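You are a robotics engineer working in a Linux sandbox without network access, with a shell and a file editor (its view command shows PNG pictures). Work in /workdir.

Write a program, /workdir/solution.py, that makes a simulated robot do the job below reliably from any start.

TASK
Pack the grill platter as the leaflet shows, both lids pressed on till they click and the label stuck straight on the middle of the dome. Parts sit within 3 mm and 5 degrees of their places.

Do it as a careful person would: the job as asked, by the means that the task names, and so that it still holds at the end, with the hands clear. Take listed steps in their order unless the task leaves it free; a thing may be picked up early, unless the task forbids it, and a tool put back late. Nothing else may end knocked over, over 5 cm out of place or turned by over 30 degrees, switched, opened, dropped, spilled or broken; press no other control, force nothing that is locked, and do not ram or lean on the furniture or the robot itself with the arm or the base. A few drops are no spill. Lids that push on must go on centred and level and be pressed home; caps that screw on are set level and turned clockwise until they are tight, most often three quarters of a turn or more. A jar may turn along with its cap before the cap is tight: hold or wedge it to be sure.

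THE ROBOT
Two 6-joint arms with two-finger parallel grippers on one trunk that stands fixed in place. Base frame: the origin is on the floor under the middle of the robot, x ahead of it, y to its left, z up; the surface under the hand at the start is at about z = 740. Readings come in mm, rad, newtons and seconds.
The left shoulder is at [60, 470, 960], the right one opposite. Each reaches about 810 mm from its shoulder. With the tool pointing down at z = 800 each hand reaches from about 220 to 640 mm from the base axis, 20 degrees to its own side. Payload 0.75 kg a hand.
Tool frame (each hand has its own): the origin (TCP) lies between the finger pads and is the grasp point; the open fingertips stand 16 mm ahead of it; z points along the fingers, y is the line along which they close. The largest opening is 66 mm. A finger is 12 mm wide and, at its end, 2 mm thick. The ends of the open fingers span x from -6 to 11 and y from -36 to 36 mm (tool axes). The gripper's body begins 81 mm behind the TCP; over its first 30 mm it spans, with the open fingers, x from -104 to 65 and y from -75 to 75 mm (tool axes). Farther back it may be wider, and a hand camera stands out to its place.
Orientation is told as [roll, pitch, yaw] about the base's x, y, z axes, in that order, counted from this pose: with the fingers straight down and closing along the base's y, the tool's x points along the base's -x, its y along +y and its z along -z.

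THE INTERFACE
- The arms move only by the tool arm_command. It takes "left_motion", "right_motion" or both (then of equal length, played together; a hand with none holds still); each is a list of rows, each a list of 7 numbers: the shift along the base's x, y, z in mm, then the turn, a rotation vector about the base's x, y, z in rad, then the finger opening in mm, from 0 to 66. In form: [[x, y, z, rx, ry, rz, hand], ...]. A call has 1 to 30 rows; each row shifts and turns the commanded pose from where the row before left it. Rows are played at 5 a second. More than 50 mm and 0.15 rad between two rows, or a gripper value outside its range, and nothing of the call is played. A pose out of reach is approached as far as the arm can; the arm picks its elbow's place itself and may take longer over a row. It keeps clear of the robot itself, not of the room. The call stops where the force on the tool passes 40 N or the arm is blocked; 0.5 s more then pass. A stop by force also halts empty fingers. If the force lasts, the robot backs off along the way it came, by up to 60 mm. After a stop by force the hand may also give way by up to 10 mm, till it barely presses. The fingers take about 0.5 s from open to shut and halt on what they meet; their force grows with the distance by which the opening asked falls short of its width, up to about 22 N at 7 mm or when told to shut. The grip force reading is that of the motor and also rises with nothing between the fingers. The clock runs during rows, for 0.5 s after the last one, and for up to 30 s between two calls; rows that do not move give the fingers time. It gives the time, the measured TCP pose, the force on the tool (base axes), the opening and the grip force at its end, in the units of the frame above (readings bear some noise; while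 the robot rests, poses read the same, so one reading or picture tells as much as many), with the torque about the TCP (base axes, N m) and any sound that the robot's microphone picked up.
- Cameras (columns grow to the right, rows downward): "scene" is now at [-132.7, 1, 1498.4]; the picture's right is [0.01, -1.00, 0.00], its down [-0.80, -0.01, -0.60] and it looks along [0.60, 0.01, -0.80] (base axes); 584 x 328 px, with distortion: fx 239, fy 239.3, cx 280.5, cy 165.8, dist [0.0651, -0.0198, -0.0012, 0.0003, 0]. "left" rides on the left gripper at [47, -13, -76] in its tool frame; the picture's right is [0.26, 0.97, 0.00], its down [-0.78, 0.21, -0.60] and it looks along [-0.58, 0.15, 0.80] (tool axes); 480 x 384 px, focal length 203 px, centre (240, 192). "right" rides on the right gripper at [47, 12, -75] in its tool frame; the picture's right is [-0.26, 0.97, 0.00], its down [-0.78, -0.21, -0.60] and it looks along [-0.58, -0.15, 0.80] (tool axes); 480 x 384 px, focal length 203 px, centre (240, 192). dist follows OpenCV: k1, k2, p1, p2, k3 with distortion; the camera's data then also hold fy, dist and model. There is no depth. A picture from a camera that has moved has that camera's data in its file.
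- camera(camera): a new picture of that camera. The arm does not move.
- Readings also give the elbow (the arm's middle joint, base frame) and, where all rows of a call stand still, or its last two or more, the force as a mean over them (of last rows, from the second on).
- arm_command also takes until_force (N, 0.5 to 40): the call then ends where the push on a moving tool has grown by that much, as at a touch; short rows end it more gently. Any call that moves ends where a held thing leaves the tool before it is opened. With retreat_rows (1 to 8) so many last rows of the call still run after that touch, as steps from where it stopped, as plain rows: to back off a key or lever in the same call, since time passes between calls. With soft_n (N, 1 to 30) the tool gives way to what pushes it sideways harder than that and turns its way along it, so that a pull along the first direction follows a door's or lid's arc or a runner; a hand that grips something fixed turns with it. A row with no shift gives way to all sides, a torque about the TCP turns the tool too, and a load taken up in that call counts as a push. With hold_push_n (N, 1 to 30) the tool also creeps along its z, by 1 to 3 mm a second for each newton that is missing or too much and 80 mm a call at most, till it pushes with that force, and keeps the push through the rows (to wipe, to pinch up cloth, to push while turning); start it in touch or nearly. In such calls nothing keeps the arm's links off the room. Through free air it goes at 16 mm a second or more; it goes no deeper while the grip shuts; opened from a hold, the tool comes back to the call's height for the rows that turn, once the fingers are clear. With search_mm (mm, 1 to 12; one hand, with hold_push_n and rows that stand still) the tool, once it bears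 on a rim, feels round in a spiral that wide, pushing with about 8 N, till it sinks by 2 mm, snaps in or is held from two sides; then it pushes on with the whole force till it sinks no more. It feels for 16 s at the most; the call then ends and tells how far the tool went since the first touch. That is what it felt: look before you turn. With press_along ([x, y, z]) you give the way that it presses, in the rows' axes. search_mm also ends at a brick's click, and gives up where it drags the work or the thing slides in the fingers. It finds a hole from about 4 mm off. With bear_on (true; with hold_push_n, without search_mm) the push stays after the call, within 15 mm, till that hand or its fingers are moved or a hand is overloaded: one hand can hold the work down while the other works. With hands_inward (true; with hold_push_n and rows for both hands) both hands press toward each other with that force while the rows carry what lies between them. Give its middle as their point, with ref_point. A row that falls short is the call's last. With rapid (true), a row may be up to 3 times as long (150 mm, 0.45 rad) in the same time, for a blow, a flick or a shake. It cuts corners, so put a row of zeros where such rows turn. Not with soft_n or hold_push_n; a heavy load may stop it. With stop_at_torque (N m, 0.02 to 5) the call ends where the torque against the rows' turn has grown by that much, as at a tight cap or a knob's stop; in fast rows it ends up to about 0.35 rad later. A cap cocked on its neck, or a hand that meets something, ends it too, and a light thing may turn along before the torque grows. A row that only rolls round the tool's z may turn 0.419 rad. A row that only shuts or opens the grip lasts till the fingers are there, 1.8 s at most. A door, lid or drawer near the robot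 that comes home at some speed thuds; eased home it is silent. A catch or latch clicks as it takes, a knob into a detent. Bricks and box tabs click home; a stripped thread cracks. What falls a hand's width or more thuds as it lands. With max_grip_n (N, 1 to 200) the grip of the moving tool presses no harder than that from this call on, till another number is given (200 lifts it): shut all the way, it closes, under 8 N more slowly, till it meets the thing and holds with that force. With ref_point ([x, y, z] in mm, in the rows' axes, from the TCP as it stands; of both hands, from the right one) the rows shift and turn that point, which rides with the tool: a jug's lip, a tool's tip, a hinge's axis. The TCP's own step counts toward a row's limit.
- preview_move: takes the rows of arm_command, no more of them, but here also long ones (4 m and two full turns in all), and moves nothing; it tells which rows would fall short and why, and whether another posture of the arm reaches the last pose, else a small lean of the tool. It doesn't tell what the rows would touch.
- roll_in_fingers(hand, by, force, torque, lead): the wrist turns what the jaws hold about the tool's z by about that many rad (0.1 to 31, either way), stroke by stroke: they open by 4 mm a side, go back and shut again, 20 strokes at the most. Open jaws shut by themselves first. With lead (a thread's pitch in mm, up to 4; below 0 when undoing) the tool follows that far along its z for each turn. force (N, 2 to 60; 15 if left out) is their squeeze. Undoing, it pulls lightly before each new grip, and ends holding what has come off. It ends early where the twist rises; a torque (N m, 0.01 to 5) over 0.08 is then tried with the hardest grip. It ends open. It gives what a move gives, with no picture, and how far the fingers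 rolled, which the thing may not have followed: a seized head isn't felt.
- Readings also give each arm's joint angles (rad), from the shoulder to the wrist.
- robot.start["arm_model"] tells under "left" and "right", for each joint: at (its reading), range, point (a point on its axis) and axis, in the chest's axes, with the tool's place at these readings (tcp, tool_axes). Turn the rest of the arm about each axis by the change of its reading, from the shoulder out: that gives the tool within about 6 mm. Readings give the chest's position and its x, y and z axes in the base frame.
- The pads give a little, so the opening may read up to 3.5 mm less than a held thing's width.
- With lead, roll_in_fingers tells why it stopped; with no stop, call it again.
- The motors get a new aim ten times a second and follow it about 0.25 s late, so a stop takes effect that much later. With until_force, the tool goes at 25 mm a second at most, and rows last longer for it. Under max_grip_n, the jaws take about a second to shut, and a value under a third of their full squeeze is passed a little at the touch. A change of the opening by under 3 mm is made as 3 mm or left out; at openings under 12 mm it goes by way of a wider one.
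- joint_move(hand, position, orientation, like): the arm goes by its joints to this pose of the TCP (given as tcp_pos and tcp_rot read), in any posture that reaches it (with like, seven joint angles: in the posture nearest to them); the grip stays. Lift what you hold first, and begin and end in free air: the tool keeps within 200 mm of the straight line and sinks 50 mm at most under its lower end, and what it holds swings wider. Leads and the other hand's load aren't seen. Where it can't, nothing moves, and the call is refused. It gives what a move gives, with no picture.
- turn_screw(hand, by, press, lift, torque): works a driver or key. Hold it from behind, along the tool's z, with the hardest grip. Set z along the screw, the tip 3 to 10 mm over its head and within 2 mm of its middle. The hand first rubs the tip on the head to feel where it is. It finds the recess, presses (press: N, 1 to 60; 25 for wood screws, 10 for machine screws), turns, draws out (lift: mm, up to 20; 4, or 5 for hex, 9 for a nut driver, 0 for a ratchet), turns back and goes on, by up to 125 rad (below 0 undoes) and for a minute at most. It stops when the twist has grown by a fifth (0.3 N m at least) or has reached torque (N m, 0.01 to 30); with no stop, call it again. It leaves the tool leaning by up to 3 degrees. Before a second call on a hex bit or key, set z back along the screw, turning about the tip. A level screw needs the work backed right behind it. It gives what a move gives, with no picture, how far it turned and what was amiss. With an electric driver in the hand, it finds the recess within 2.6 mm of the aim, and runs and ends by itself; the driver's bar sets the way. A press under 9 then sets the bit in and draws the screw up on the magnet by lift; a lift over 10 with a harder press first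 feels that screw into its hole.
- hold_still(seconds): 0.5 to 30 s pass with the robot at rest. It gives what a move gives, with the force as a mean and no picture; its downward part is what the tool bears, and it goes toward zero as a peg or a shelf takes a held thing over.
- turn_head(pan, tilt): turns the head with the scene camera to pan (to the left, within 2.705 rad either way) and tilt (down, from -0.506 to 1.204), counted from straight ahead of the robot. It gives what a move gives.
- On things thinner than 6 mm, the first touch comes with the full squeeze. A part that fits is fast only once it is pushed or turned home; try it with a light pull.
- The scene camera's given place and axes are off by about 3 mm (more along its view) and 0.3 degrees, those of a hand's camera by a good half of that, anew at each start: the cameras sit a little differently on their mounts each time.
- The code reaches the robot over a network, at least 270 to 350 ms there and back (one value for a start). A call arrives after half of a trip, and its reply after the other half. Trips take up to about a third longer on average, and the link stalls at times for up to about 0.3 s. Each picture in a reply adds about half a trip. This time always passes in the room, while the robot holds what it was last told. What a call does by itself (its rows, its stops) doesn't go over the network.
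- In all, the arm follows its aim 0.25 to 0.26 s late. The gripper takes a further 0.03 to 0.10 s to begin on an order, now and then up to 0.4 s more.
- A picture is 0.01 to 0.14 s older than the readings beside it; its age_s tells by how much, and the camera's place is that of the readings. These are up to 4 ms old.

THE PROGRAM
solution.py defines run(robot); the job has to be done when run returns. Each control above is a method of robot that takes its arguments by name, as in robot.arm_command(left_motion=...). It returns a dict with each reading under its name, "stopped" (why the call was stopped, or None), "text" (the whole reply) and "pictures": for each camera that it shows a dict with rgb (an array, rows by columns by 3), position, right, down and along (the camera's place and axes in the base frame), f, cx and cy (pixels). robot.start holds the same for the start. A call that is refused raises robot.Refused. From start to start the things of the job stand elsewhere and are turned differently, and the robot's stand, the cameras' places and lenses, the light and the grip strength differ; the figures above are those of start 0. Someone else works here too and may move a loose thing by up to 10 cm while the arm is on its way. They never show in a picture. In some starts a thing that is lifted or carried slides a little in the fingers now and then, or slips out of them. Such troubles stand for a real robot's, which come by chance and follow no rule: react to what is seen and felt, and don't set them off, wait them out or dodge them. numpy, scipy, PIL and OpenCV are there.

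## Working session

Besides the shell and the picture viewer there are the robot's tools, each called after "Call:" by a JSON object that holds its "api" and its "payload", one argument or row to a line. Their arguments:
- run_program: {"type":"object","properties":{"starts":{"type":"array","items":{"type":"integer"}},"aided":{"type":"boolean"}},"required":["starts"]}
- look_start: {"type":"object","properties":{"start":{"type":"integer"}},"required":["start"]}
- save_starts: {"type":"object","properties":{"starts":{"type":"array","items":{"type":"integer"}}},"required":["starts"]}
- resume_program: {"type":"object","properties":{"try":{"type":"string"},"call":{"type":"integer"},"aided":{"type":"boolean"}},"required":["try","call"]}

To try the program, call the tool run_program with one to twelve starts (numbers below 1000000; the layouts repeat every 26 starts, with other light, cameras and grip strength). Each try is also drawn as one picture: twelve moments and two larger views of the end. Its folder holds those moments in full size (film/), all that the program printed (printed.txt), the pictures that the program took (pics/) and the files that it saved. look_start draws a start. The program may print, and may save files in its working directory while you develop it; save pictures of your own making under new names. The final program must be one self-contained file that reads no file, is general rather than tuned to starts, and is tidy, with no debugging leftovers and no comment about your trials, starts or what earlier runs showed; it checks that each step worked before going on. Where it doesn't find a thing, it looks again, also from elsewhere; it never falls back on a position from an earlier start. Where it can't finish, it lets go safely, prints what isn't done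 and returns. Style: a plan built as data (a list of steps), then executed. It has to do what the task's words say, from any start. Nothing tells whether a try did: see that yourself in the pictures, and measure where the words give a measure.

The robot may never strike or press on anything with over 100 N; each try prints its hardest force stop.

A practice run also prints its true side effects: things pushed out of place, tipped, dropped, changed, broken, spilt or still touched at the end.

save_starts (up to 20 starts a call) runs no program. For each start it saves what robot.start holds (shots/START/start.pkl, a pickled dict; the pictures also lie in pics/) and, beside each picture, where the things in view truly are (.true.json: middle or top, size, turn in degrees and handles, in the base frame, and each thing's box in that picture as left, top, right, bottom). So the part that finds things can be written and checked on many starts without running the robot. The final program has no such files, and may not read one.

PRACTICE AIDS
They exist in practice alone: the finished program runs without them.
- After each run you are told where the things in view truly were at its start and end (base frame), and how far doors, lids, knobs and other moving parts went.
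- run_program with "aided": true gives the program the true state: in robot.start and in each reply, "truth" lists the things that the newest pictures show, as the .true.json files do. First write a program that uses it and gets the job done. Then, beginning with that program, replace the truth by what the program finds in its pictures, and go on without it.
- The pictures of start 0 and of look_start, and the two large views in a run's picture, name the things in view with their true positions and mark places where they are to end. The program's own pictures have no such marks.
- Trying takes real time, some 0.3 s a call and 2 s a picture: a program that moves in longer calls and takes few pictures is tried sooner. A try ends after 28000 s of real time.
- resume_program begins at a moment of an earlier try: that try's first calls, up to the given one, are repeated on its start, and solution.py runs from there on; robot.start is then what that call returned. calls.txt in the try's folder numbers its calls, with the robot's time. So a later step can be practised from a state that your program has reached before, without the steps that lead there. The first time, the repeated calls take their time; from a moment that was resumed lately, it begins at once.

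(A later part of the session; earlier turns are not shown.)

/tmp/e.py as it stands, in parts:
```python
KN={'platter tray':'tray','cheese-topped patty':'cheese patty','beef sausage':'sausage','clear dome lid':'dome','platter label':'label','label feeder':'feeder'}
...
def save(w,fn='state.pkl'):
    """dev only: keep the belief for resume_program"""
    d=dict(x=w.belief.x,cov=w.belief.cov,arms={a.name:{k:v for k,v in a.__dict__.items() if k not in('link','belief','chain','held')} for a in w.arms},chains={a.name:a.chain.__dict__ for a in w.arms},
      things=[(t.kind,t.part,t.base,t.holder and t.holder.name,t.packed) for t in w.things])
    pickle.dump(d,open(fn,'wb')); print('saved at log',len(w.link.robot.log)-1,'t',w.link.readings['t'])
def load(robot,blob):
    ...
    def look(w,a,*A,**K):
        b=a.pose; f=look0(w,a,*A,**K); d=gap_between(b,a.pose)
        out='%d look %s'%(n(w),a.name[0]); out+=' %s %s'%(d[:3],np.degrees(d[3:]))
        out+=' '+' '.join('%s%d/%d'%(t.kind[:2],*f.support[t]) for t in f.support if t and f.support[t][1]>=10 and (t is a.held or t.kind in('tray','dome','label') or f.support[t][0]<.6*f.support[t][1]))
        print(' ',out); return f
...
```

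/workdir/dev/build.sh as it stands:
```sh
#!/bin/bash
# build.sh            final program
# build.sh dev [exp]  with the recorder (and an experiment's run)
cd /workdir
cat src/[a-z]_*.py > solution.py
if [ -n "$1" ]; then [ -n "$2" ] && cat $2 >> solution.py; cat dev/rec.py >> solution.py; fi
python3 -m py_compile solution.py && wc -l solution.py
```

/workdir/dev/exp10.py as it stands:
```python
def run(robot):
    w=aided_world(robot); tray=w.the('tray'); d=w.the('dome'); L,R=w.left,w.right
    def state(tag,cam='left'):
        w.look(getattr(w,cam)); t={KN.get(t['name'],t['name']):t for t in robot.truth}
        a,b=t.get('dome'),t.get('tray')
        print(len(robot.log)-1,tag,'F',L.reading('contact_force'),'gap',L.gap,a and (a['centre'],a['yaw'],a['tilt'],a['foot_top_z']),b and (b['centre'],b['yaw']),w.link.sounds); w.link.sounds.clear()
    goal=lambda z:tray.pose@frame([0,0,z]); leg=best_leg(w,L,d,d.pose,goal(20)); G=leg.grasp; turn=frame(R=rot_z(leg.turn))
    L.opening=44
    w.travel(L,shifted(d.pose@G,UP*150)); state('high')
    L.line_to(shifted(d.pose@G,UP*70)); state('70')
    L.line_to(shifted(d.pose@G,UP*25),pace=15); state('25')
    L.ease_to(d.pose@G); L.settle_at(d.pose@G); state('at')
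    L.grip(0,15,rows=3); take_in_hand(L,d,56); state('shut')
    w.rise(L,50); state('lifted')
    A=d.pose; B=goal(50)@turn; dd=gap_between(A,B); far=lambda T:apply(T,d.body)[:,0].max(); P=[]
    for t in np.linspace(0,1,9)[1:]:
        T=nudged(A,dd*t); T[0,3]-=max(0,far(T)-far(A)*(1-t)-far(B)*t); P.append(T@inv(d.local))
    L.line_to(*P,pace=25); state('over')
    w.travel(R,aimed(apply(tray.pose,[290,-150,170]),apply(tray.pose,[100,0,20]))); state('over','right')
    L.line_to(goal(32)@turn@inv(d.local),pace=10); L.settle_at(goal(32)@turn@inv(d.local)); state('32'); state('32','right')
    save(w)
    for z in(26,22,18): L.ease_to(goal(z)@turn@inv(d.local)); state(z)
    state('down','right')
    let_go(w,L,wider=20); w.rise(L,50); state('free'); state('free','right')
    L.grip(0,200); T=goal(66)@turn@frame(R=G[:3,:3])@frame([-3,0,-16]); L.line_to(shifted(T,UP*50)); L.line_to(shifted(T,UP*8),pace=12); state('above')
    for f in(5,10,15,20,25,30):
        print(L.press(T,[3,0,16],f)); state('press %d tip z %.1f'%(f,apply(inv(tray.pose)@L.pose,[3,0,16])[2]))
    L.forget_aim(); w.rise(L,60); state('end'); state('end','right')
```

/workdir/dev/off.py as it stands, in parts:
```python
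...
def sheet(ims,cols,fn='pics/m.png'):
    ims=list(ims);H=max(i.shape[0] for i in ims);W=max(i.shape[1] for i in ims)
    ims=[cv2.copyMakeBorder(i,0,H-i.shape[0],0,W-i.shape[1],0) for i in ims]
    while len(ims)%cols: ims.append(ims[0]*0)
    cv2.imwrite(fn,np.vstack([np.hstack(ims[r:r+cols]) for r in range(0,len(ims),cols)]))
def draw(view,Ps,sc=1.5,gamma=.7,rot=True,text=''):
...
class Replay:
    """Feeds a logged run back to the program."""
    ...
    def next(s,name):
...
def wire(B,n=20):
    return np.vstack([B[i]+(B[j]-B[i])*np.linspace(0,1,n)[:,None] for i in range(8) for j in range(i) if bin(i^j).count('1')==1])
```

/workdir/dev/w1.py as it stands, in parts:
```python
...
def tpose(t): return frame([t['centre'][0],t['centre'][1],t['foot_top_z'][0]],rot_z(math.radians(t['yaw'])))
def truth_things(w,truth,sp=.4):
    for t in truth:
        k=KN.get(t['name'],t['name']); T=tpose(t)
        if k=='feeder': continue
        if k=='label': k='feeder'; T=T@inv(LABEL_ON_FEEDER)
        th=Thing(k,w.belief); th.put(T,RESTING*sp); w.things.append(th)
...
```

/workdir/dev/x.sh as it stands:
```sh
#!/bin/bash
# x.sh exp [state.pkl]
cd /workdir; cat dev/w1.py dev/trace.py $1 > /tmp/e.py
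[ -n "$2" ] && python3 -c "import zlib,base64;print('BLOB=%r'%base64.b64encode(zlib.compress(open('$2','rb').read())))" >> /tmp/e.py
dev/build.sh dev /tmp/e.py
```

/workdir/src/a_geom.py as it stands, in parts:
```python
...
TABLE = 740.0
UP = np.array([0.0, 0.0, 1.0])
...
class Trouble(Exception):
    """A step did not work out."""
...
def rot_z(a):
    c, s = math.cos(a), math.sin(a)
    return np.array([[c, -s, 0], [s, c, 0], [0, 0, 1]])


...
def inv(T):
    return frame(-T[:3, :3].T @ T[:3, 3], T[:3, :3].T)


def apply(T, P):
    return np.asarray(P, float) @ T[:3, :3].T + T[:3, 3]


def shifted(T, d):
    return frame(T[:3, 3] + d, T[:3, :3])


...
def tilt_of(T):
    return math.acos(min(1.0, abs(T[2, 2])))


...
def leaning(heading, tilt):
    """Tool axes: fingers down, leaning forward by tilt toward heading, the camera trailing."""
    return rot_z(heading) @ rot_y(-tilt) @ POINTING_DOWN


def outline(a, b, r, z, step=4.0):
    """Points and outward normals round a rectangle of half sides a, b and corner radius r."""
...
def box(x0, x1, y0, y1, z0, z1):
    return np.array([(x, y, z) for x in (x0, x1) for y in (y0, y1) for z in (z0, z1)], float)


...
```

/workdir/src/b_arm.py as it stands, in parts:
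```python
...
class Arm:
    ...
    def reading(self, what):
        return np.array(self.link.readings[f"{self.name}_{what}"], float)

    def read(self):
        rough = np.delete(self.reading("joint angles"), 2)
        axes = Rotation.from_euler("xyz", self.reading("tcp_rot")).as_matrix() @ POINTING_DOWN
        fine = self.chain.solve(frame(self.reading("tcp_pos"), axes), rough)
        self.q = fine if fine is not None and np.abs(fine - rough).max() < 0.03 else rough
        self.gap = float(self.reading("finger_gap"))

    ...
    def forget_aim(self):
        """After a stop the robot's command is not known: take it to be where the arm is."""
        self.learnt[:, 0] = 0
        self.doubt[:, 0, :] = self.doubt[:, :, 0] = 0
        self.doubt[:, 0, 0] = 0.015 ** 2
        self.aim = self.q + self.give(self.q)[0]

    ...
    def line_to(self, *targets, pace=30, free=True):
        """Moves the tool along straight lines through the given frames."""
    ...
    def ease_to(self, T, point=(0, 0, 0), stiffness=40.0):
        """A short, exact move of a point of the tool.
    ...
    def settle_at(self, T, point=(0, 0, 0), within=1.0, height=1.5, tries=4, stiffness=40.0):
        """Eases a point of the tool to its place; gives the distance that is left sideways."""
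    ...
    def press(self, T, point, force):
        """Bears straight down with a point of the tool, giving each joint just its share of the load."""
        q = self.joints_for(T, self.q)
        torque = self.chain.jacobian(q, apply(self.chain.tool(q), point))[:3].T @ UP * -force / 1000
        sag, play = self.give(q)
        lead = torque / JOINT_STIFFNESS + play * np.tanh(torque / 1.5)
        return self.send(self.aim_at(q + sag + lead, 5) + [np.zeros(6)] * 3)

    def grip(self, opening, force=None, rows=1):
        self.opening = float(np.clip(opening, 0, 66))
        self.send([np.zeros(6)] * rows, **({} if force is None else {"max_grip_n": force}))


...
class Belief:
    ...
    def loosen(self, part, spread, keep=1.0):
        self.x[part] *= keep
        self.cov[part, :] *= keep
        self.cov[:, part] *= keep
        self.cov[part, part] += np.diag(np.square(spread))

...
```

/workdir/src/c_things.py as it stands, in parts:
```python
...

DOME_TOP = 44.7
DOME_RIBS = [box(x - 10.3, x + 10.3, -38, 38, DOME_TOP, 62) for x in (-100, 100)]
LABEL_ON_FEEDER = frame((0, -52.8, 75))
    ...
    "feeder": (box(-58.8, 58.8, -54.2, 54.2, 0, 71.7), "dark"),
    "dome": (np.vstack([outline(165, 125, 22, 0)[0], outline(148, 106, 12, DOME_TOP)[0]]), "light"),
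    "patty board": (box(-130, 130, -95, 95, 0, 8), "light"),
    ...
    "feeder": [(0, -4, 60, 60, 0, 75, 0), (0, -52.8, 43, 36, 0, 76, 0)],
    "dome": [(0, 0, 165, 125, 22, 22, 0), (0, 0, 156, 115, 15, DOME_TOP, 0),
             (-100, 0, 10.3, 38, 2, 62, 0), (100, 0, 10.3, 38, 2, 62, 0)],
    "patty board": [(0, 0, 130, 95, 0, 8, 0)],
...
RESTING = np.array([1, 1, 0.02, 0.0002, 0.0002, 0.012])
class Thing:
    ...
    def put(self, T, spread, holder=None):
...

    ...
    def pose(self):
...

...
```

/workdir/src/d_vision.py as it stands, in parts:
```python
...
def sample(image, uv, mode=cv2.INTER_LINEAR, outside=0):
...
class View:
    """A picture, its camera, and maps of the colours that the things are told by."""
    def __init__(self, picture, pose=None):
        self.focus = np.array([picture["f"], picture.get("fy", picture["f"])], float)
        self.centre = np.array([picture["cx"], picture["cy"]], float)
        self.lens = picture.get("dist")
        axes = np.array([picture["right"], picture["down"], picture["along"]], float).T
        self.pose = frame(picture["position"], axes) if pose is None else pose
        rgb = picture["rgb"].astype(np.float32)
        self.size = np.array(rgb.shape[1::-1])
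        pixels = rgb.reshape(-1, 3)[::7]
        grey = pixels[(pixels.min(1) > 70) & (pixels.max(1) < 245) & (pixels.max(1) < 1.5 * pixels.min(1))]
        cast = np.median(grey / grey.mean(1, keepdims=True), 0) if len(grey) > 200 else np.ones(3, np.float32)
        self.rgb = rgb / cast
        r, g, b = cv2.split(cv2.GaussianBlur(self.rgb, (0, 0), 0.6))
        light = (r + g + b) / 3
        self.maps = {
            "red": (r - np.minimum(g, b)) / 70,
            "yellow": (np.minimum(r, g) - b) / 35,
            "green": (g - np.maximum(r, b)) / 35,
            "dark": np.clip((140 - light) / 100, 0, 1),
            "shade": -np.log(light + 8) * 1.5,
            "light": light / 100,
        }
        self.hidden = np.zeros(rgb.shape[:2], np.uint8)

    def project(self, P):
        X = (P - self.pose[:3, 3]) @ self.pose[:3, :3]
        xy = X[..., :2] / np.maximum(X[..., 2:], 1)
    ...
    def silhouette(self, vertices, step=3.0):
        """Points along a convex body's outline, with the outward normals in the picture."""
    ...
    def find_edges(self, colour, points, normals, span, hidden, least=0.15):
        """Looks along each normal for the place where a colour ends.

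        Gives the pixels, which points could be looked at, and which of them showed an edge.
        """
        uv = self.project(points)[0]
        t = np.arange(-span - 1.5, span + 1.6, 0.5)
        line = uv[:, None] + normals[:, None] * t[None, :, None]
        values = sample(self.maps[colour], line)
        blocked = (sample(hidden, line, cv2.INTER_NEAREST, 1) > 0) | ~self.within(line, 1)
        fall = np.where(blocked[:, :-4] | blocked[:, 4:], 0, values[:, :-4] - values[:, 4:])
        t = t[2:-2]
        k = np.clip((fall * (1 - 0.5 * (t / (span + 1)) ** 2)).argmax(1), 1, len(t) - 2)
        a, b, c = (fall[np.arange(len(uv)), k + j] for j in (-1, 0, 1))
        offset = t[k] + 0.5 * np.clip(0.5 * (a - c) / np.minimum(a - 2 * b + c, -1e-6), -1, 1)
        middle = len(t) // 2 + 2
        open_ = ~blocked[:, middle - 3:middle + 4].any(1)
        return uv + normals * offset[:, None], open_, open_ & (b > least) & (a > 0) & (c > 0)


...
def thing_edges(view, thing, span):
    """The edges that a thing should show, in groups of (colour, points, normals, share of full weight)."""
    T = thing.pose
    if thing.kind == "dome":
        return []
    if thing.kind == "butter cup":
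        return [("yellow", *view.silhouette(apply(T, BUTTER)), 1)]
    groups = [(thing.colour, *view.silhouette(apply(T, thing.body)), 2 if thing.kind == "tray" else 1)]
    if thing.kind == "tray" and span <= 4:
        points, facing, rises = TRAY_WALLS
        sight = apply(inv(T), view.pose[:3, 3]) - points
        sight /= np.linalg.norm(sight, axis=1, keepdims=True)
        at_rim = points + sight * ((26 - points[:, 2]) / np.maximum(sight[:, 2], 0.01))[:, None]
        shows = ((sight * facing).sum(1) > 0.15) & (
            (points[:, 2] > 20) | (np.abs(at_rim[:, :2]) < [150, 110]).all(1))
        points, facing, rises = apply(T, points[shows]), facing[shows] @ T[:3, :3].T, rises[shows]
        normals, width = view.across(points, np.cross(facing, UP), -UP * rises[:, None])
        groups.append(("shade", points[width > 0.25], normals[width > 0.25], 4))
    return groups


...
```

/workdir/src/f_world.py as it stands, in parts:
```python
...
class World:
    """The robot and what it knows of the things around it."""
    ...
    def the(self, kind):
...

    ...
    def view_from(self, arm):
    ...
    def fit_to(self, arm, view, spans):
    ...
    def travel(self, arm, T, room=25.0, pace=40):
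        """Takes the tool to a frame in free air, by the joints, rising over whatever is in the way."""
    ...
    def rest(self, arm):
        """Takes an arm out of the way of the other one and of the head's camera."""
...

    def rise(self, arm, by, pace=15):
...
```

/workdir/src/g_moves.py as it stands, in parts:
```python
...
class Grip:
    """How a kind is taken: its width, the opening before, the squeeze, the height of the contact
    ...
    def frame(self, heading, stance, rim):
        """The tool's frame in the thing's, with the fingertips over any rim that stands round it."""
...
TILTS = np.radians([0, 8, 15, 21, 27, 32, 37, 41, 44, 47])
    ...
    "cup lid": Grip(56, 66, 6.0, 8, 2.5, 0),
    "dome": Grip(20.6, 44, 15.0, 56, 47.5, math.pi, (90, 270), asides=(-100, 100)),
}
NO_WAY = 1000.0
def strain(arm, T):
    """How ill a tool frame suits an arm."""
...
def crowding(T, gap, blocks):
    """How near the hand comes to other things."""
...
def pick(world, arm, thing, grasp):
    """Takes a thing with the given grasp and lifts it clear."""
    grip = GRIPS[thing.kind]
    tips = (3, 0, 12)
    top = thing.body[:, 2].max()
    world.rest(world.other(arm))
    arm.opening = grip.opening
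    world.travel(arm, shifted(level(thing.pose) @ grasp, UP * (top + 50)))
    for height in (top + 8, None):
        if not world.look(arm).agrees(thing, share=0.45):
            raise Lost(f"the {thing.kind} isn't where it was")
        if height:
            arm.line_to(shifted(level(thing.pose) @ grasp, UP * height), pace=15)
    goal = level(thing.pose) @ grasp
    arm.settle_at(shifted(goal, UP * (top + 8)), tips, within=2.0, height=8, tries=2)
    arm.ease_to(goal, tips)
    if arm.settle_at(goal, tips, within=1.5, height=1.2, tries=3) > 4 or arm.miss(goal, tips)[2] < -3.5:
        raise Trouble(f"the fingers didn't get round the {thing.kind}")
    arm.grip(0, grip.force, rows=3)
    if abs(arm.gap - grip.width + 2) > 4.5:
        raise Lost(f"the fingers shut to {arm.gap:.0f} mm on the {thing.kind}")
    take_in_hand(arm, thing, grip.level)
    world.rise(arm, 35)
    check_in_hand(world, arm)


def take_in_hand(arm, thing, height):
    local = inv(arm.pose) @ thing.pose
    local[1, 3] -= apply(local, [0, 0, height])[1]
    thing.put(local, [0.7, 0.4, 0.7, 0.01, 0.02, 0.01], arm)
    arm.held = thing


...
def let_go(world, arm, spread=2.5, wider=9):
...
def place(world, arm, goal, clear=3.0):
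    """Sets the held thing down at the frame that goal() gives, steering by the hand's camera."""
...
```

Call:
{"api": "run_program", "payload": {
  "starts": [11],
  "aided": true
}}

```text
start 11: the program ran to its end; ended at 71 s after 26 calls; force stops 0; side effects: platter dome is still touched; picture: runs/024_start11/film.png
truly, at the start (base frame, mm): platter tray middle [519.0, 38.0, 753.0], turned -90.0 degrees; plain patty middle [341.0, -219.0, 757.0], turned -88.0 degrees; cheese-topped patty middle [431.0, -216.0, 758.0], turned -88.0 degrees; plain patty middle [344.0, -304.0, 757.0], turned -88.0 degrees; cheese-topped patty middle [434.0, -301.0, 758.0], turned -88.0 degrees; plain patty middle [348.0, -389.0, 757.0], turned -88.0 degrees; cheese-topped patty middle [437.0, -385.0, 758.0], turned -88.0 degrees; beef sausage middle [307.0, 152.0, 759.0], turned -91.0 degrees; beef sausage middle [306.0, 12.0, 759.0], turned -91.0 degrees; beef sausage middle [357.0, 151.0, 759.0], turned -91.0 degrees; beef sausage middle [356.0, 11.0, 759.0], turned -91.0 degrees; butter cup middle [549.0, -192.0, 756.0], turned -86.0 degrees; platter label middle [542.0, -336.0, 815.0], turned -83.0 degrees; cup lid middle [644.0, -207.0, 745.0], turned -102.0 degrees; clear dome lid middle [503.0, 411.0, 771.0], turned 0.0 degrees; sausage board middle [332.0, 81.0, 744.0], turned -91.0 degrees
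truly, at the end (base frame, mm): platter tray middle [519.0, 38.0, 753.0], turned -90.0 degrees; plain patty middle [341.0, -219.0, 757.0], turned -88.0 degrees; cheese-topped patty middle [431.0, -216.0, 758.0], turned -88.0 degrees; plain patty middle [344.0, -304.0, 757.0], turned -88.0 degrees; cheese-topped patty middle [434.0, -301.0, 758.0], turned -88.0 degrees; plain patty middle [348.0, -389.0, 757.0], turned -88.0 degrees; cheese-topped patty middle [437.0, -385.0, 758.0], turned -88.0 degrees; beef sausage middle [307.0, 152.0, 759.0], turned -91.0 degrees; beef sausage middle [306.0, 12.0, 759.0], turned -91.0 degrees; beef sausage middle [357.0, 151.0, 759.0], turned -91.0 degrees; beef sausage middle [356.0, 11.0, 759.0], turned -91.0 degrees; butter cup middle [549.0, -192.0, 756.0], turned -86.0 degrees; platter label middle [542.0, -336.0, 815.0], turned -83.0 degrees; cup lid middle [644.0, -207.0, 745.0], turned -102.0 degrees; clear dome lid middle [499.0, 412.0, 816.0], turned 0.0 degrees; leaflet middle [835.0, 180.0, 873.0], turned -84.0 degrees
16 high F [  2.4   0.7   1.3] gap 44.0 ([503.0, 411.0, 771.0], 0.0, 0, [740.0, 802.0]) ([519.0, 38.0, 753.0], -90.0) []
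18 70 F [  2.7  -1.0  -0.3] gap 44.0 ([503.0, 411.0, 771.0], 0.0, 0, [740.0, 802.0]) ([519.0, 38.0, 753.0], -90.0) []
20 25 F [ -2.5  -0.4  -2.0] gap 44.0 ([503.0, 411.0, 771.0], 0.0, 0, [740.0, 802.0]) ([519.0, 38.0, 753.0], -90.0) []
22 at F [ -6.4   0.5  -0.8] gap 44.0 ([503.0, 411.0, 771.0], 0.0, 0, [740.0, 802.0]) ([519.0, 38.0, 753.0], -90.0) []
24 shut F [ -5.6   0.2  -0.1] gap 22.3 ([501.0, 411.0, 771.0], 0.0, 0, [740.0, 802.0]) ([519.0, 38.0, 753.0], -90.0) []
26 lifted F [  8.1  -0.3   0.2] gap 22.3 ([499.0, 412.0, 816.0], 0.0, 1, [783.0, 849.0]) ([519.0, 38.0, 753.0], -90.0) []
Traceback (most recent call last):
  File "solution.py", line 1475, in run
    try: _run(r)
         ~~~~^^^
  File "solution.py", line 1442, in run
    L.line_to(*P,pace=25); state('over')
    ~~~~~~~~~^^^^^^^^^^^^
  File "solution.py", line 336, in line_to
    q = self.joints_for(nudged(T, d * k / count), q)
  File "solution.py", line 283, in joints_for
    raise Trouble(f"the {self.name} hand can't reach {np.round(T[:3, 3])}")
<run_path>.Trouble: the left hand can't reach [520.0  38.0 858.0]
```

```bash
cd /workdir; python3 - <<'E'
s=open('src/g_moves.py').read()
s=s.replace('''def take_in_hand(arm, thing, height):
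    local = inv(arm.pose) @ thing.pose
    local[1, 3] -= apply(local, [0, 0, height])[1]
''','''def take_in_hand(arm, thing, grasp):
    local = inv(arm.pose) @ thing.pose
    local[1, 3] -= apply(local @ grasp, [3, 0, 12])[1]
''').replace("take_in_hand(arm, thing, grip.level)","take_in_hand(arm, thing, grasp)")
open('src/g_moves.py','w').write(s)
E
sed -i 's/take_in_hand(L,d,56)/take_in_hand(L,d,G)/' dev/exp10.py; dev/x.sh dev/exp10.py; python3 dev/pic.py 024 3 1 16 18 20 22 24 26
```

```text
1477 solution.py
```

Call:
{"api": "run_program", "payload": {
  "starts": [11],
  "aided": true
}}

```text
start 11: the program ran to its end; ended at 108 s after 47 calls; force stops 0; side effects: none; picture: runs/025_start11/film.png
truly, at the start (base frame, mm): platter tray middle [519.0, 38.0, 753.0], turned -90.0 degrees; plain patty middle [341.0, -219.0, 757.0], turned -88.0 degrees; cheese-topped patty middle [431.0, -216.0, 758.0], turned -88.0 degrees; plain patty middle [344.0, -304.0, 757.0], turned -88.0 degrees; cheese-topped patty middle [434.0, -301.0, 758.0], turned -88.0 degrees; plain patty middle [348.0, -389.0, 757.0], turned -88.0 degrees; cheese-topped patty middle [437.0, -385.0, 758.0], turned -88.0 degrees; beef sausage middle [307.0, 152.0, 759.0], turned -91.0 degrees; beef sausage middle [306.0, 12.0, 759.0], turned -91.0 degrees; beef sausage middle [357.0, 151.0, 759.0], turned -91.0 degrees; beef sausage middle [356.0, 11.0, 759.0], turned -91.0 degrees; butter cup middle [549.0, -192.0, 756.0], turned -86.0 degrees; platter label middle [542.0, -336.0, 815.0], turned -83.0 degrees; cup lid middle [644.0, -207.0, 745.0], turned -102.0 degrees; clear dome lid middle [503.0, 411.0, 771.0], turned 0.0 degrees; sausage board middle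 [332.0, 81.0, 744.0], turned -91.0 degrees
truly, at the end (base frame, mm): platter tray middle [522.0, 39.0, 753.0], turned -90.0 degrees; plain patty middle [341.0, -219.0, 757.0], turned -88.0 degrees; cheese-topped patty middle [431.0, -216.0, 758.0], turned -88.0 degrees; plain patty middle [344.0, -304.0, 757.0], turned -88.0 degrees; cheese-topped patty middle [434.0, -301.0, 758.0], turned -88.0 degrees; plain patty middle [348.0, -389.0, 757.0], turned -88.0 degrees; cheese-topped patty middle [437.0, -385.0, 758.0], turned -88.0 degrees; beef sausage middle [307.0, 152.0, 759.0], turned -91.0 degrees; beef sausage middle [306.0, 12.0, 759.0], turned -91.0 degrees; beef sausage middle [357.0, 151.0, 759.0], turned -91.0 degrees; beef sausage middle [356.0, 11.0, 759.0], turned -91.0 degrees; butter cup middle [549.0, -192.0, 756.0], turned -86.0 degrees; cup lid middle [644.0, -207.0, 745.0], turned -102.0 degrees; clear dome lid middle [522.0, 39.0, 790.0], turned 90.0 degrees; patty board middle [389.0, -302.0, 744.0], turned -88.0 degrees; sausage board middle [332.0, 81.0, 744.0], turned -91.0 degrees
0) []
18 70 F [  0.3   0.7  -0.9] gap 44.0 ([503.0, 411.0, 771.0], 0.0, 0, [740.0, 802.0]) ([519.0, 38.0, 753.0], -90.0) []
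20 25 F [  2.8   0.2  -0.8] gap 44.0 ([503.0, 411.0, 771.0], 0.0, 0, [740.0, 802.0]) ([519.0, 38.0, 753.0], -90.0) []
24 at F [  3.5  -0.4   0.5] gap 44.0 ([503.0, 411.0, 771.0], 0.0, 0, [740.0, 802.0]) ([519.0, 38.0, 753.0], -90.0) []
26 shut F [  0.6  -0.5  -0.2] gap 22.4 ([502.0, 411.0, 771.0], 0.0, 0, [740.0, 802.0]) ([519.0, 38.0, 753.0], -90.0) []
28 lifted F [  8.1  -0.5  -0.6] gap 22.4 ([500.0, 410.0, 814.0], 0.0, 0, [782.0, 847.0]) ([519.0, 38.0, 753.0], -90.0) []
30 over F [ -2.0   0.1  -1.6] gap 22.4 ([520.0, 40.0, 819.0], 90.0, 1, [787.0, 852.0]) ([519.0, 38.0, 753.0], -90.0) []
32 over F [ -0.7   0.2  -1.4] gap 22.4 ([521.0, 40.0, 820.0], 90.0, 0, [788.0, 853.0]) ([519.0, 38.0, 753.0], -90.0) []
34 32 F [ -1.1   0.2  -1.6] gap 22.4 ([522.0, 40.0, 800.0], 91.0, 0, [769.0, 832.0]) ([519.0, 38.0, 753.0], -90.0) []
35 32 F [ -1.1   0.2  -1.6] gap 22.4 ([522.0, 40.0, 800.0], 91.0, 0, [769.0, 832.0]) ([519.0, 38.0, 753.0], -90.0) []
saved at log 35 t 90.2
37 26 F [  4.0  -3.3   0.3] gap 22.4 ([522.0, 40.0, 797.0], 90.0, 0, [765.0, 828.0]) ([519.0, 38.0, 753.0], -90.0) []
39 22 F [  1.1  -1.3  -1.3] gap 22.4 ([521.0, 39.0, 792.0], 90.0, 1, [758.0, 827.0]) ([520.0, 38.0, 753.0], -90.0) []
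41 18 F [  0.8  -2.6   2.4] gap 22.4 ([522.0, 39.0, 791.0], 90.0, 0, [758.0, 823.0]) ([522.0, 39.0, 753.0], -90.0) []
42 down F [  0.8  -2.6   2.4] gap 22.4 ([522.0, 39.0, 791.0], 90.0, 0, [758.0, 823.0]) ([522.0, 39.0, 753.0], -90.0) []
45 free F [  5.4  -4.4   0.0] gap 42.4 ([522.0, 39.0, 790.0], 90.0, 0, [759.0, 821.0]) ([522.0, 39.0, 753.0], -90.0) []
46 free F [  5.4  -4.4   0.0] gap 42.4 ([522.0, 39.0, 790.0], 90.0, 0, [759.0, 821.0]) ([522.0, 39.0, 753.0], -90.0) []
Traceback (most recent call last):
  File "solution.py", line 1475, in run
    try: _run(r)
         ~~~~^^^
  File "solution.py", line 1449, in run
    L.grip(0,200); T=goal(66)@turn@frame(R=G[:3,:3])@frame([-3,0,-16]); L.line_to(shifted(T,UP*50)); L.line_to(shifted(T,UP*8),pace=12); state('above')
                                                                        ~~~~~~~~~^^^^^^^^^^^^^^^^^^
  File "solution.py", line 336, in line_to
    q = self.joints_for(nudged(T, d * k / count), q)
  File "solution.py", line 283, in joints_for
    raise Trouble(f"the {self.name} hand can't reach {np.round(T[:3, 3])}")
<run_path>.Trouble: the left hand can't reach [520.0  38.0 872.0]
```

View /workdir/pics/m.png

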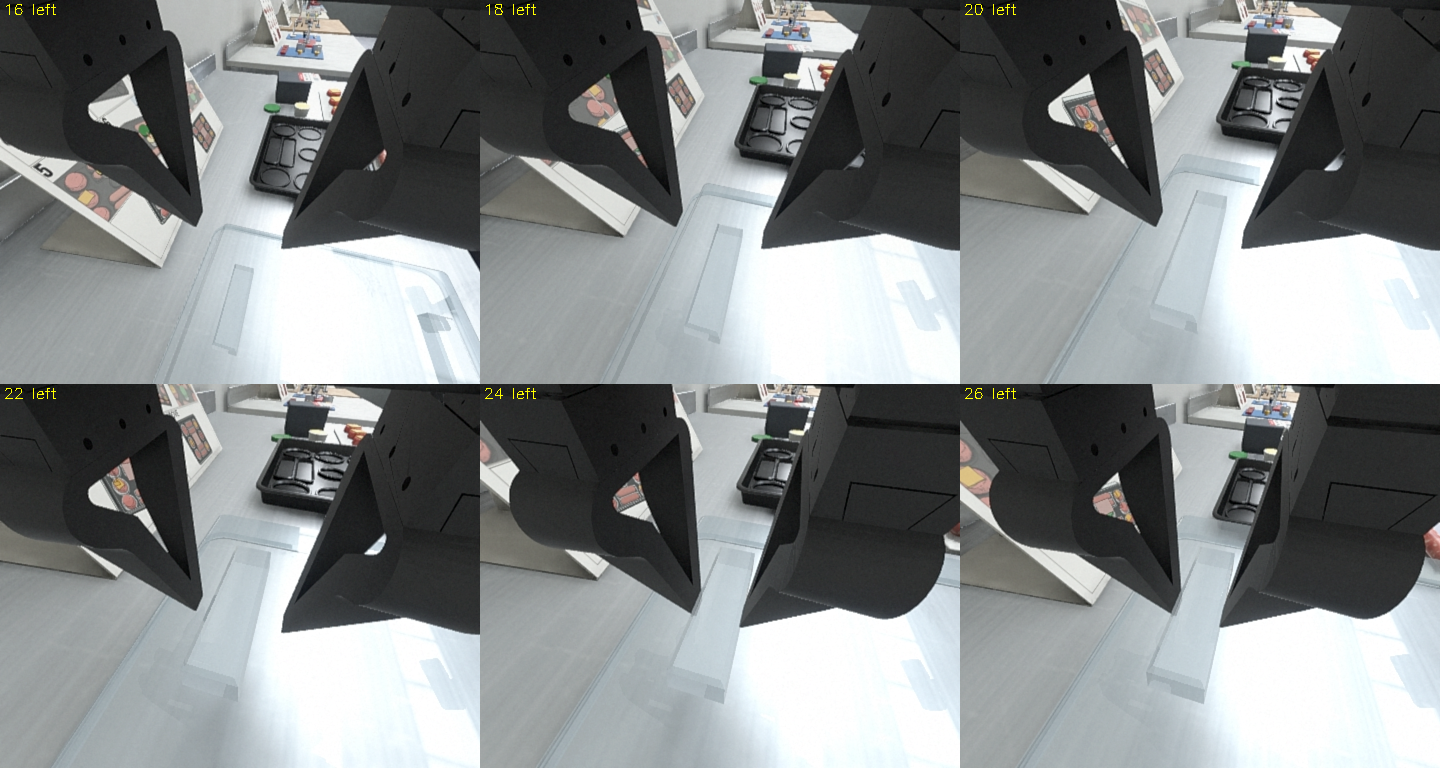

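```bash
cd /workdir; python3 dev/pic.py 025 3 1 30 32 34 35 45 46
```

```text
(no output)
```

View /workdir/pics/m.png

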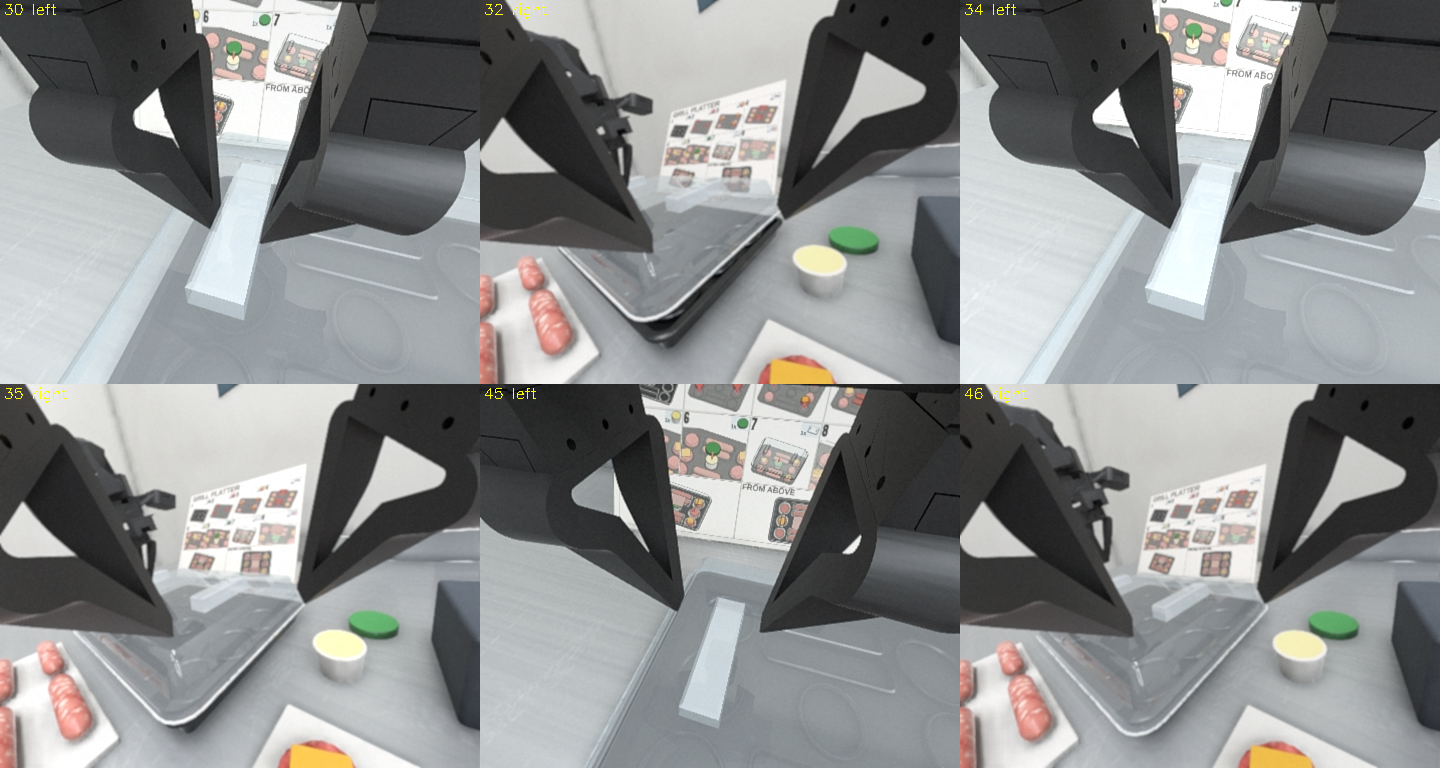

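```bash
cd /workdir; cat > dev/t24.py <<'E'
exec(open('dev/off.py').read())
def pics_of(run):
    run=sorted(glob.glob('runs/%s*'%run))[0]; R=Replay(run); out={}
    try:
        while True:
            rep=R.next(R.full[len(R.log)][0] if len(R.log)<len(R.full) else '')
            for c,p in rep['pictures'].items(): out[len(R.log)-1]=p
    except Replay.End: return out
if __name__=='__main__':
    P=pics_of('025'); ims=[]
    for i in(16,18,45):
        v=View(P[i]); r,g,b=cv2.split(cv2.GaussianBlur(v.rgb,(0,0),1.2)); l=(r+g+b)/3
        for m,k in(((b-r)/l,1500),(np.log(l+8)-cv2.GaussianBlur(np.log(l+8),(0,0),12),1200)):
            ims.append(np.clip((m-np.median(m))*k+128,0,255).astype(np.uint8)[::-1,::-1][150:])
    sheet(ims,2)
E
python3 dev/t24.py
```

```text
(no output)
```

View /workdir/pics/m.png

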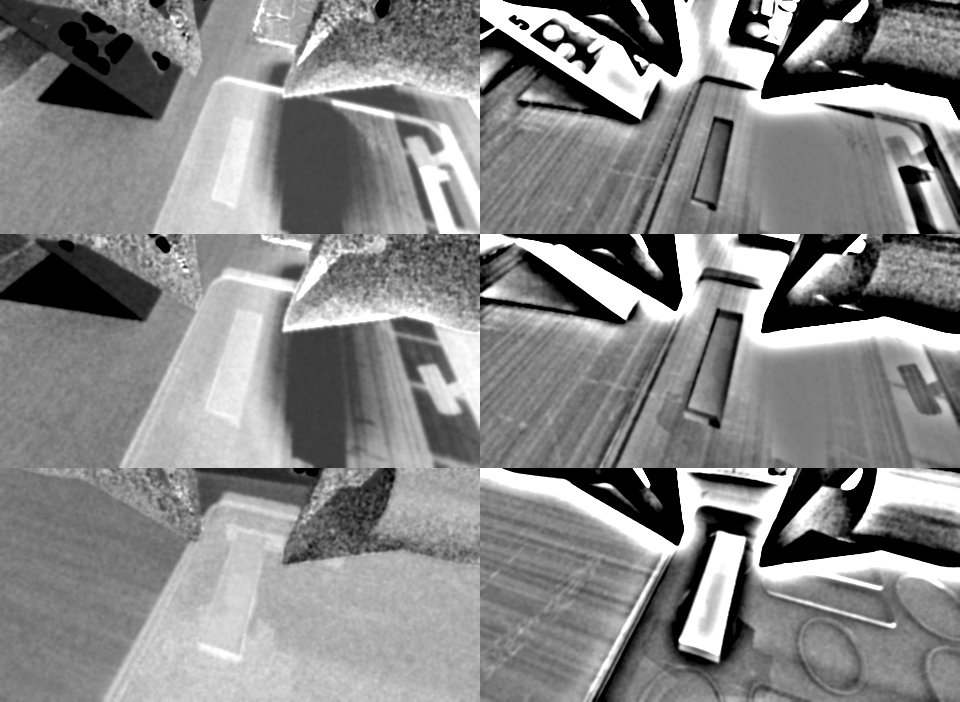

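```bash
cd /workdir; python3 - <<'E'
s=open('src/d_vision.py').read()
s=s.replace('''            "light": light / 100,
        }
''','''            "light": light / 100,
        }
        blue = cv2.GaussianBlur((b - r) / light.clip(60), (0, 0), 1.0)
        grain = np.median(np.abs(blue[2:] - blue[:-2])[light[2:] > 80]) if light.max() > 90 else 1
        self.maps["blue"] = blue * 0.06 / max(grain, 0.002)
''')
s=s.replace('''        values = sample(self.maps[colour], line)
''','''        sideways = normals[:, None, ::-1] * [1, -1]
        values = np.mean([sample(self.maps[colour], line + k * sideways)
                          for k in ((-3, 0, 3) if colour == "blue" else (0,))], 0)
''')
s=s.replace('''    if thing.kind == "dome":
        return []
''','''    if thing.kind == "dome":
        over_tray = T[2, 3] > TABLE + 12 and thing.over_tray
        return [("blue", *view.silhouette(apply(T, thing.body)), 1)] + [
            ("light" if over_tray else "blue", *view.silhouette(apply(T, rib)), 1) for rib in DOME_RIBS]
''')
open('src/d_vision.py','w').write(s)
E
cat > dev/t25.py <<'E'
import sys; A=sys.argv[1:]; __name__='x'
exec(open('dev/t24.py').read()); exec(open('dev/w1.py').read())
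# replay run 025 to get calibrated cameras, then overlay the true dome
R=Replay(sorted(glob.glob('runs/025*'))[0]); w=World(R); truth_things(w,R.start['truth']); w.things=[t for t in w.things if t.kind!='dome']
P=pics_of('025'); ims=[]; w.link.readings=R.start
for i,(n,kw,rep) in enumerate(R.full):
    if 't' in rep: w.link.readings=rep
    if n=='camera' and kw['camera']!='scene':
        a=getattr(w,kw['camera']); w.link.picture=lambda c:P[i]
        tt=[t for t in rep['truth'] if t['name']=='platter tray']
        if tt: w.the('tray').put(tpose(tt[0]),RESTING*.4)
        v=w.view_from(a); w.fit_to(a,v,(30,20,12,7,4,2.5,2) if i<12 else (7,4,2.5,2))
        if str(i) in A:
            t=[t for t in rep['truth'] if t['name']=='clear dome lid'][0]; T=tpose(t); T[2,3]=t['centre'][2]-31
            if A[0]=='b': v.rgb=np.repeat(np.clip((v.maps['blue']-np.median(v.maps['blue']))*90+128,0,255)[...,None],3,2)
            im=draw(v,[(apply(T,outline(165,125,22,0)[0]),(0,0,255)),(apply(T,outline(148,106,12,DOME_TOP)[0]),(255,0,0))]+[(apply(T,wire(r)),(0,160,0)) for r in DOME_RIBS],2,1.0,text=str(i))
            ims.append(im[260:,:720])
sheet(ims,2)
E
python3 dev/t25.py b 16 45 32 46; cp pics/m.png pics/m2.png; python3 dev/t25.py c 34 45 32 46
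```

```text
(no output)
```

View /workdir/pics/m.png

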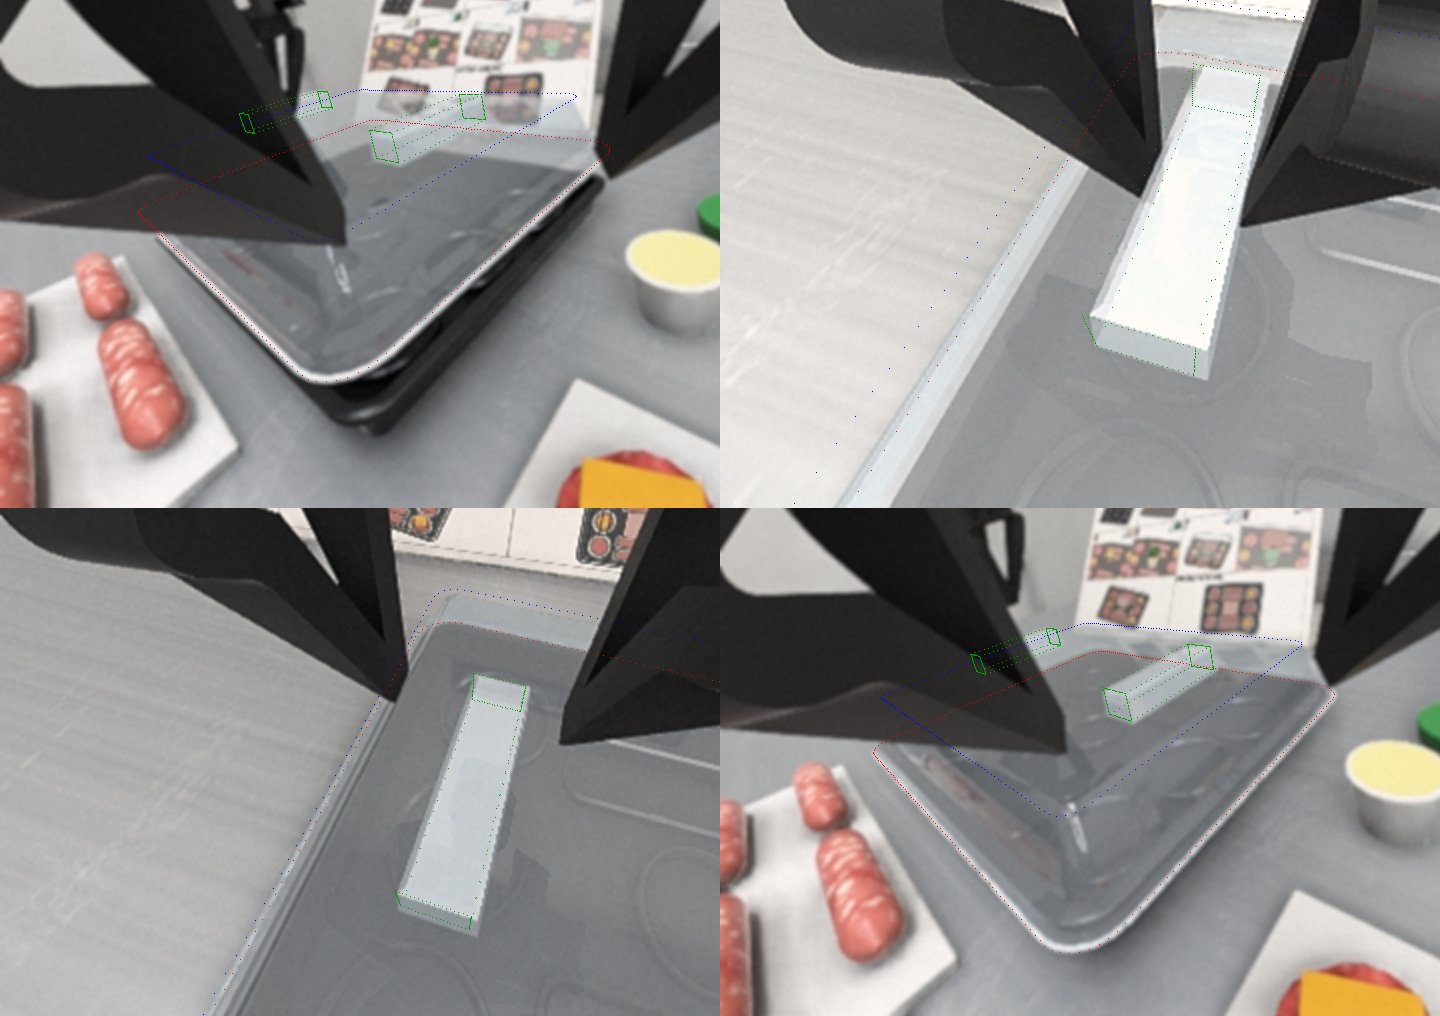

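```bash
cd /workdir; python3 - <<'E'
s=open('src/c_things.py').read()
s=s.replace("DOME_TOP = 44.7\nDOME_RIBS = [box(x - 10.3, x + 10.3, -38, 38, DOME_TOP, 62) for x in (-100, 100)]","DOME_TOP = 44.0\nDOME_RIBS = [box(x - 12, x + 12, -38, 38, DOME_TOP, 62) for x in (-99, 99)]")
s=s.replace('outline(148, 106, 12, DOME_TOP)[0]]), "light")','outline(141.5, 101.5, 12, DOME_TOP)[0]]), "blue")')
s=s.replace('''(0, 0, 156, 115, 15, DOME_TOP, 0),
             (-100, 0, 10.3, 38, 2, 62, 0), (100, 0, 10.3, 38, 2, 62, 0)]''','''(0, 0, 153, 113, 15, DOME_TOP, 0),
             (-99, 0, 12, 38, 2, 62, 0), (99, 0, 12, 38, 2, 62, 0)]''')
open('src/c_things.py','w').write(s)
s=open('src/d_vision.py').read()
s=s.replace('''        over_tray = T[2, 3] > TABLE + 12 and thing.over_tray
        return [("blue", *view.silhouette(apply(T, thing.body)), 1)] + [
            ("light" if over_tray else "blue", *view.silhouette(apply(T, rib)), 1) for rib in DOME_RIBS]
''','''        return [("blue", *view.silhouette(apply(T, thing.body)), 0.5)] + [
            (thing.colour, *view.silhouette(apply(T, rib)), 1) for rib in DOME_RIBS]
''')
open('src/d_vision.py','w').write(s)
s=open('src/g_moves.py').read()
s=s.replace("Grip(20.6, 44, 15.0, 56, 47.5, math.pi, (90, 270), asides=(-100, 100))","Grip(24, 56, 15.0, 56, 47.5, math.pi, (90, 270), asides=(-99, 99))")
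s+='''

# ---------------------------------------------------------------- pressing

TIP = np.array([3.0, 0.0, 16.0])


def touching(world, spot, *without):
    """The arm, and the tool's frame, with which the shut fingertips best come down on a spot."""
    blocks, ways = world.blocks(*without), []
    for arm in world.arms:
        outward = math.atan2(*(spot - arm.chain.shoulder)[1::-1])
        for tilt, heading in itertools.product(TILTS, outward + np.radians(np.arange(-60, 61, 15))):
            R = leaning(heading, tilt)
            T = frame(spot + UP * 6 * math.sin(tilt) - R @ TIP, R)
            cost = (tilt / 0.4) ** 2 + 0.3 * abs(heading - outward) + strain(arm, T)
            if cost < NO_WAY:
                ways.append((cost + crowding(shifted(T, 5 * UP), 0, blocks), arm, T))
    cost, arm, T = min(ways, key=lambda way: way[0], default=(NO_WAY, None, None))
    if cost >= NO_WAY:
        raise Trouble(f"no hand can press at {np.round(spot)}")
    return arm, T
'''
open('src/g_moves.py','w').write(s)
E
cat > dev/exp11.py <<'E'
def run(robot):
    w=load(robot,BLOB); tray=w.the('tray'); d=w.the('dome'); L,R=w.left,w.right; d.colour='light'; tray.colour='shade'
    def state(tag,cam='left'):
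        w.look(getattr(w,cam)); t={KN.get(t['name'],t['name']):t for t in robot.truth}
        a,b=t.get('dome'),t.get('tray')
        print(len(robot.log)-1,tag,'F',L.reading('contact_force'),a and (a['centre'],a['yaw'],a['tilt'],a['foot_top_z']),d.place,b and b['centre'][:2],tray.place[:2],w.link.sounds); w.link.sounds.clear()
    w.belief.loosen(d.part,[3,1,2,.01,.02,.01]); state('start')
    goal=lambda z:tray.pose@frame([0,0,z])@frame(R=rot_z(math.pi))
    L.settle_at(goal(32)@inv(d.local),d.local[:3,3]); state('32')
    L.ease_to(goal(19)@inv(d.local),d.local[:3,3]); state('19')
    let_go(w,L,wider=20); w.rise(L,50); state('free'); w.rest(R)
    L.grip(0,200); a,T=touching(w,apply(d.pose,[0,0,DOME_TOP]),d); print(a.name,np.degrees(tilt_of(T)))
    w.travel(L,shifted(T,UP*50)); state('above'); L.line_to(shifted(T,UP*8),pace=12); L.settle_at(shifted(T,UP*3),TIP); state('above')
    for f in(3,6,10,15,20,25,30):
        print(L.press(T,TIP,f),end=' '); state('press %d tip %s'%(f,apply(inv(tray.pose)@L.pose,TIP)))
    L.forget_aim(); w.rise(L,60); state('end'); save(w)
E
dev/x.sh dev/exp11.py runs/025_start11/state.pkl
```

```text
1494 solution.py
```

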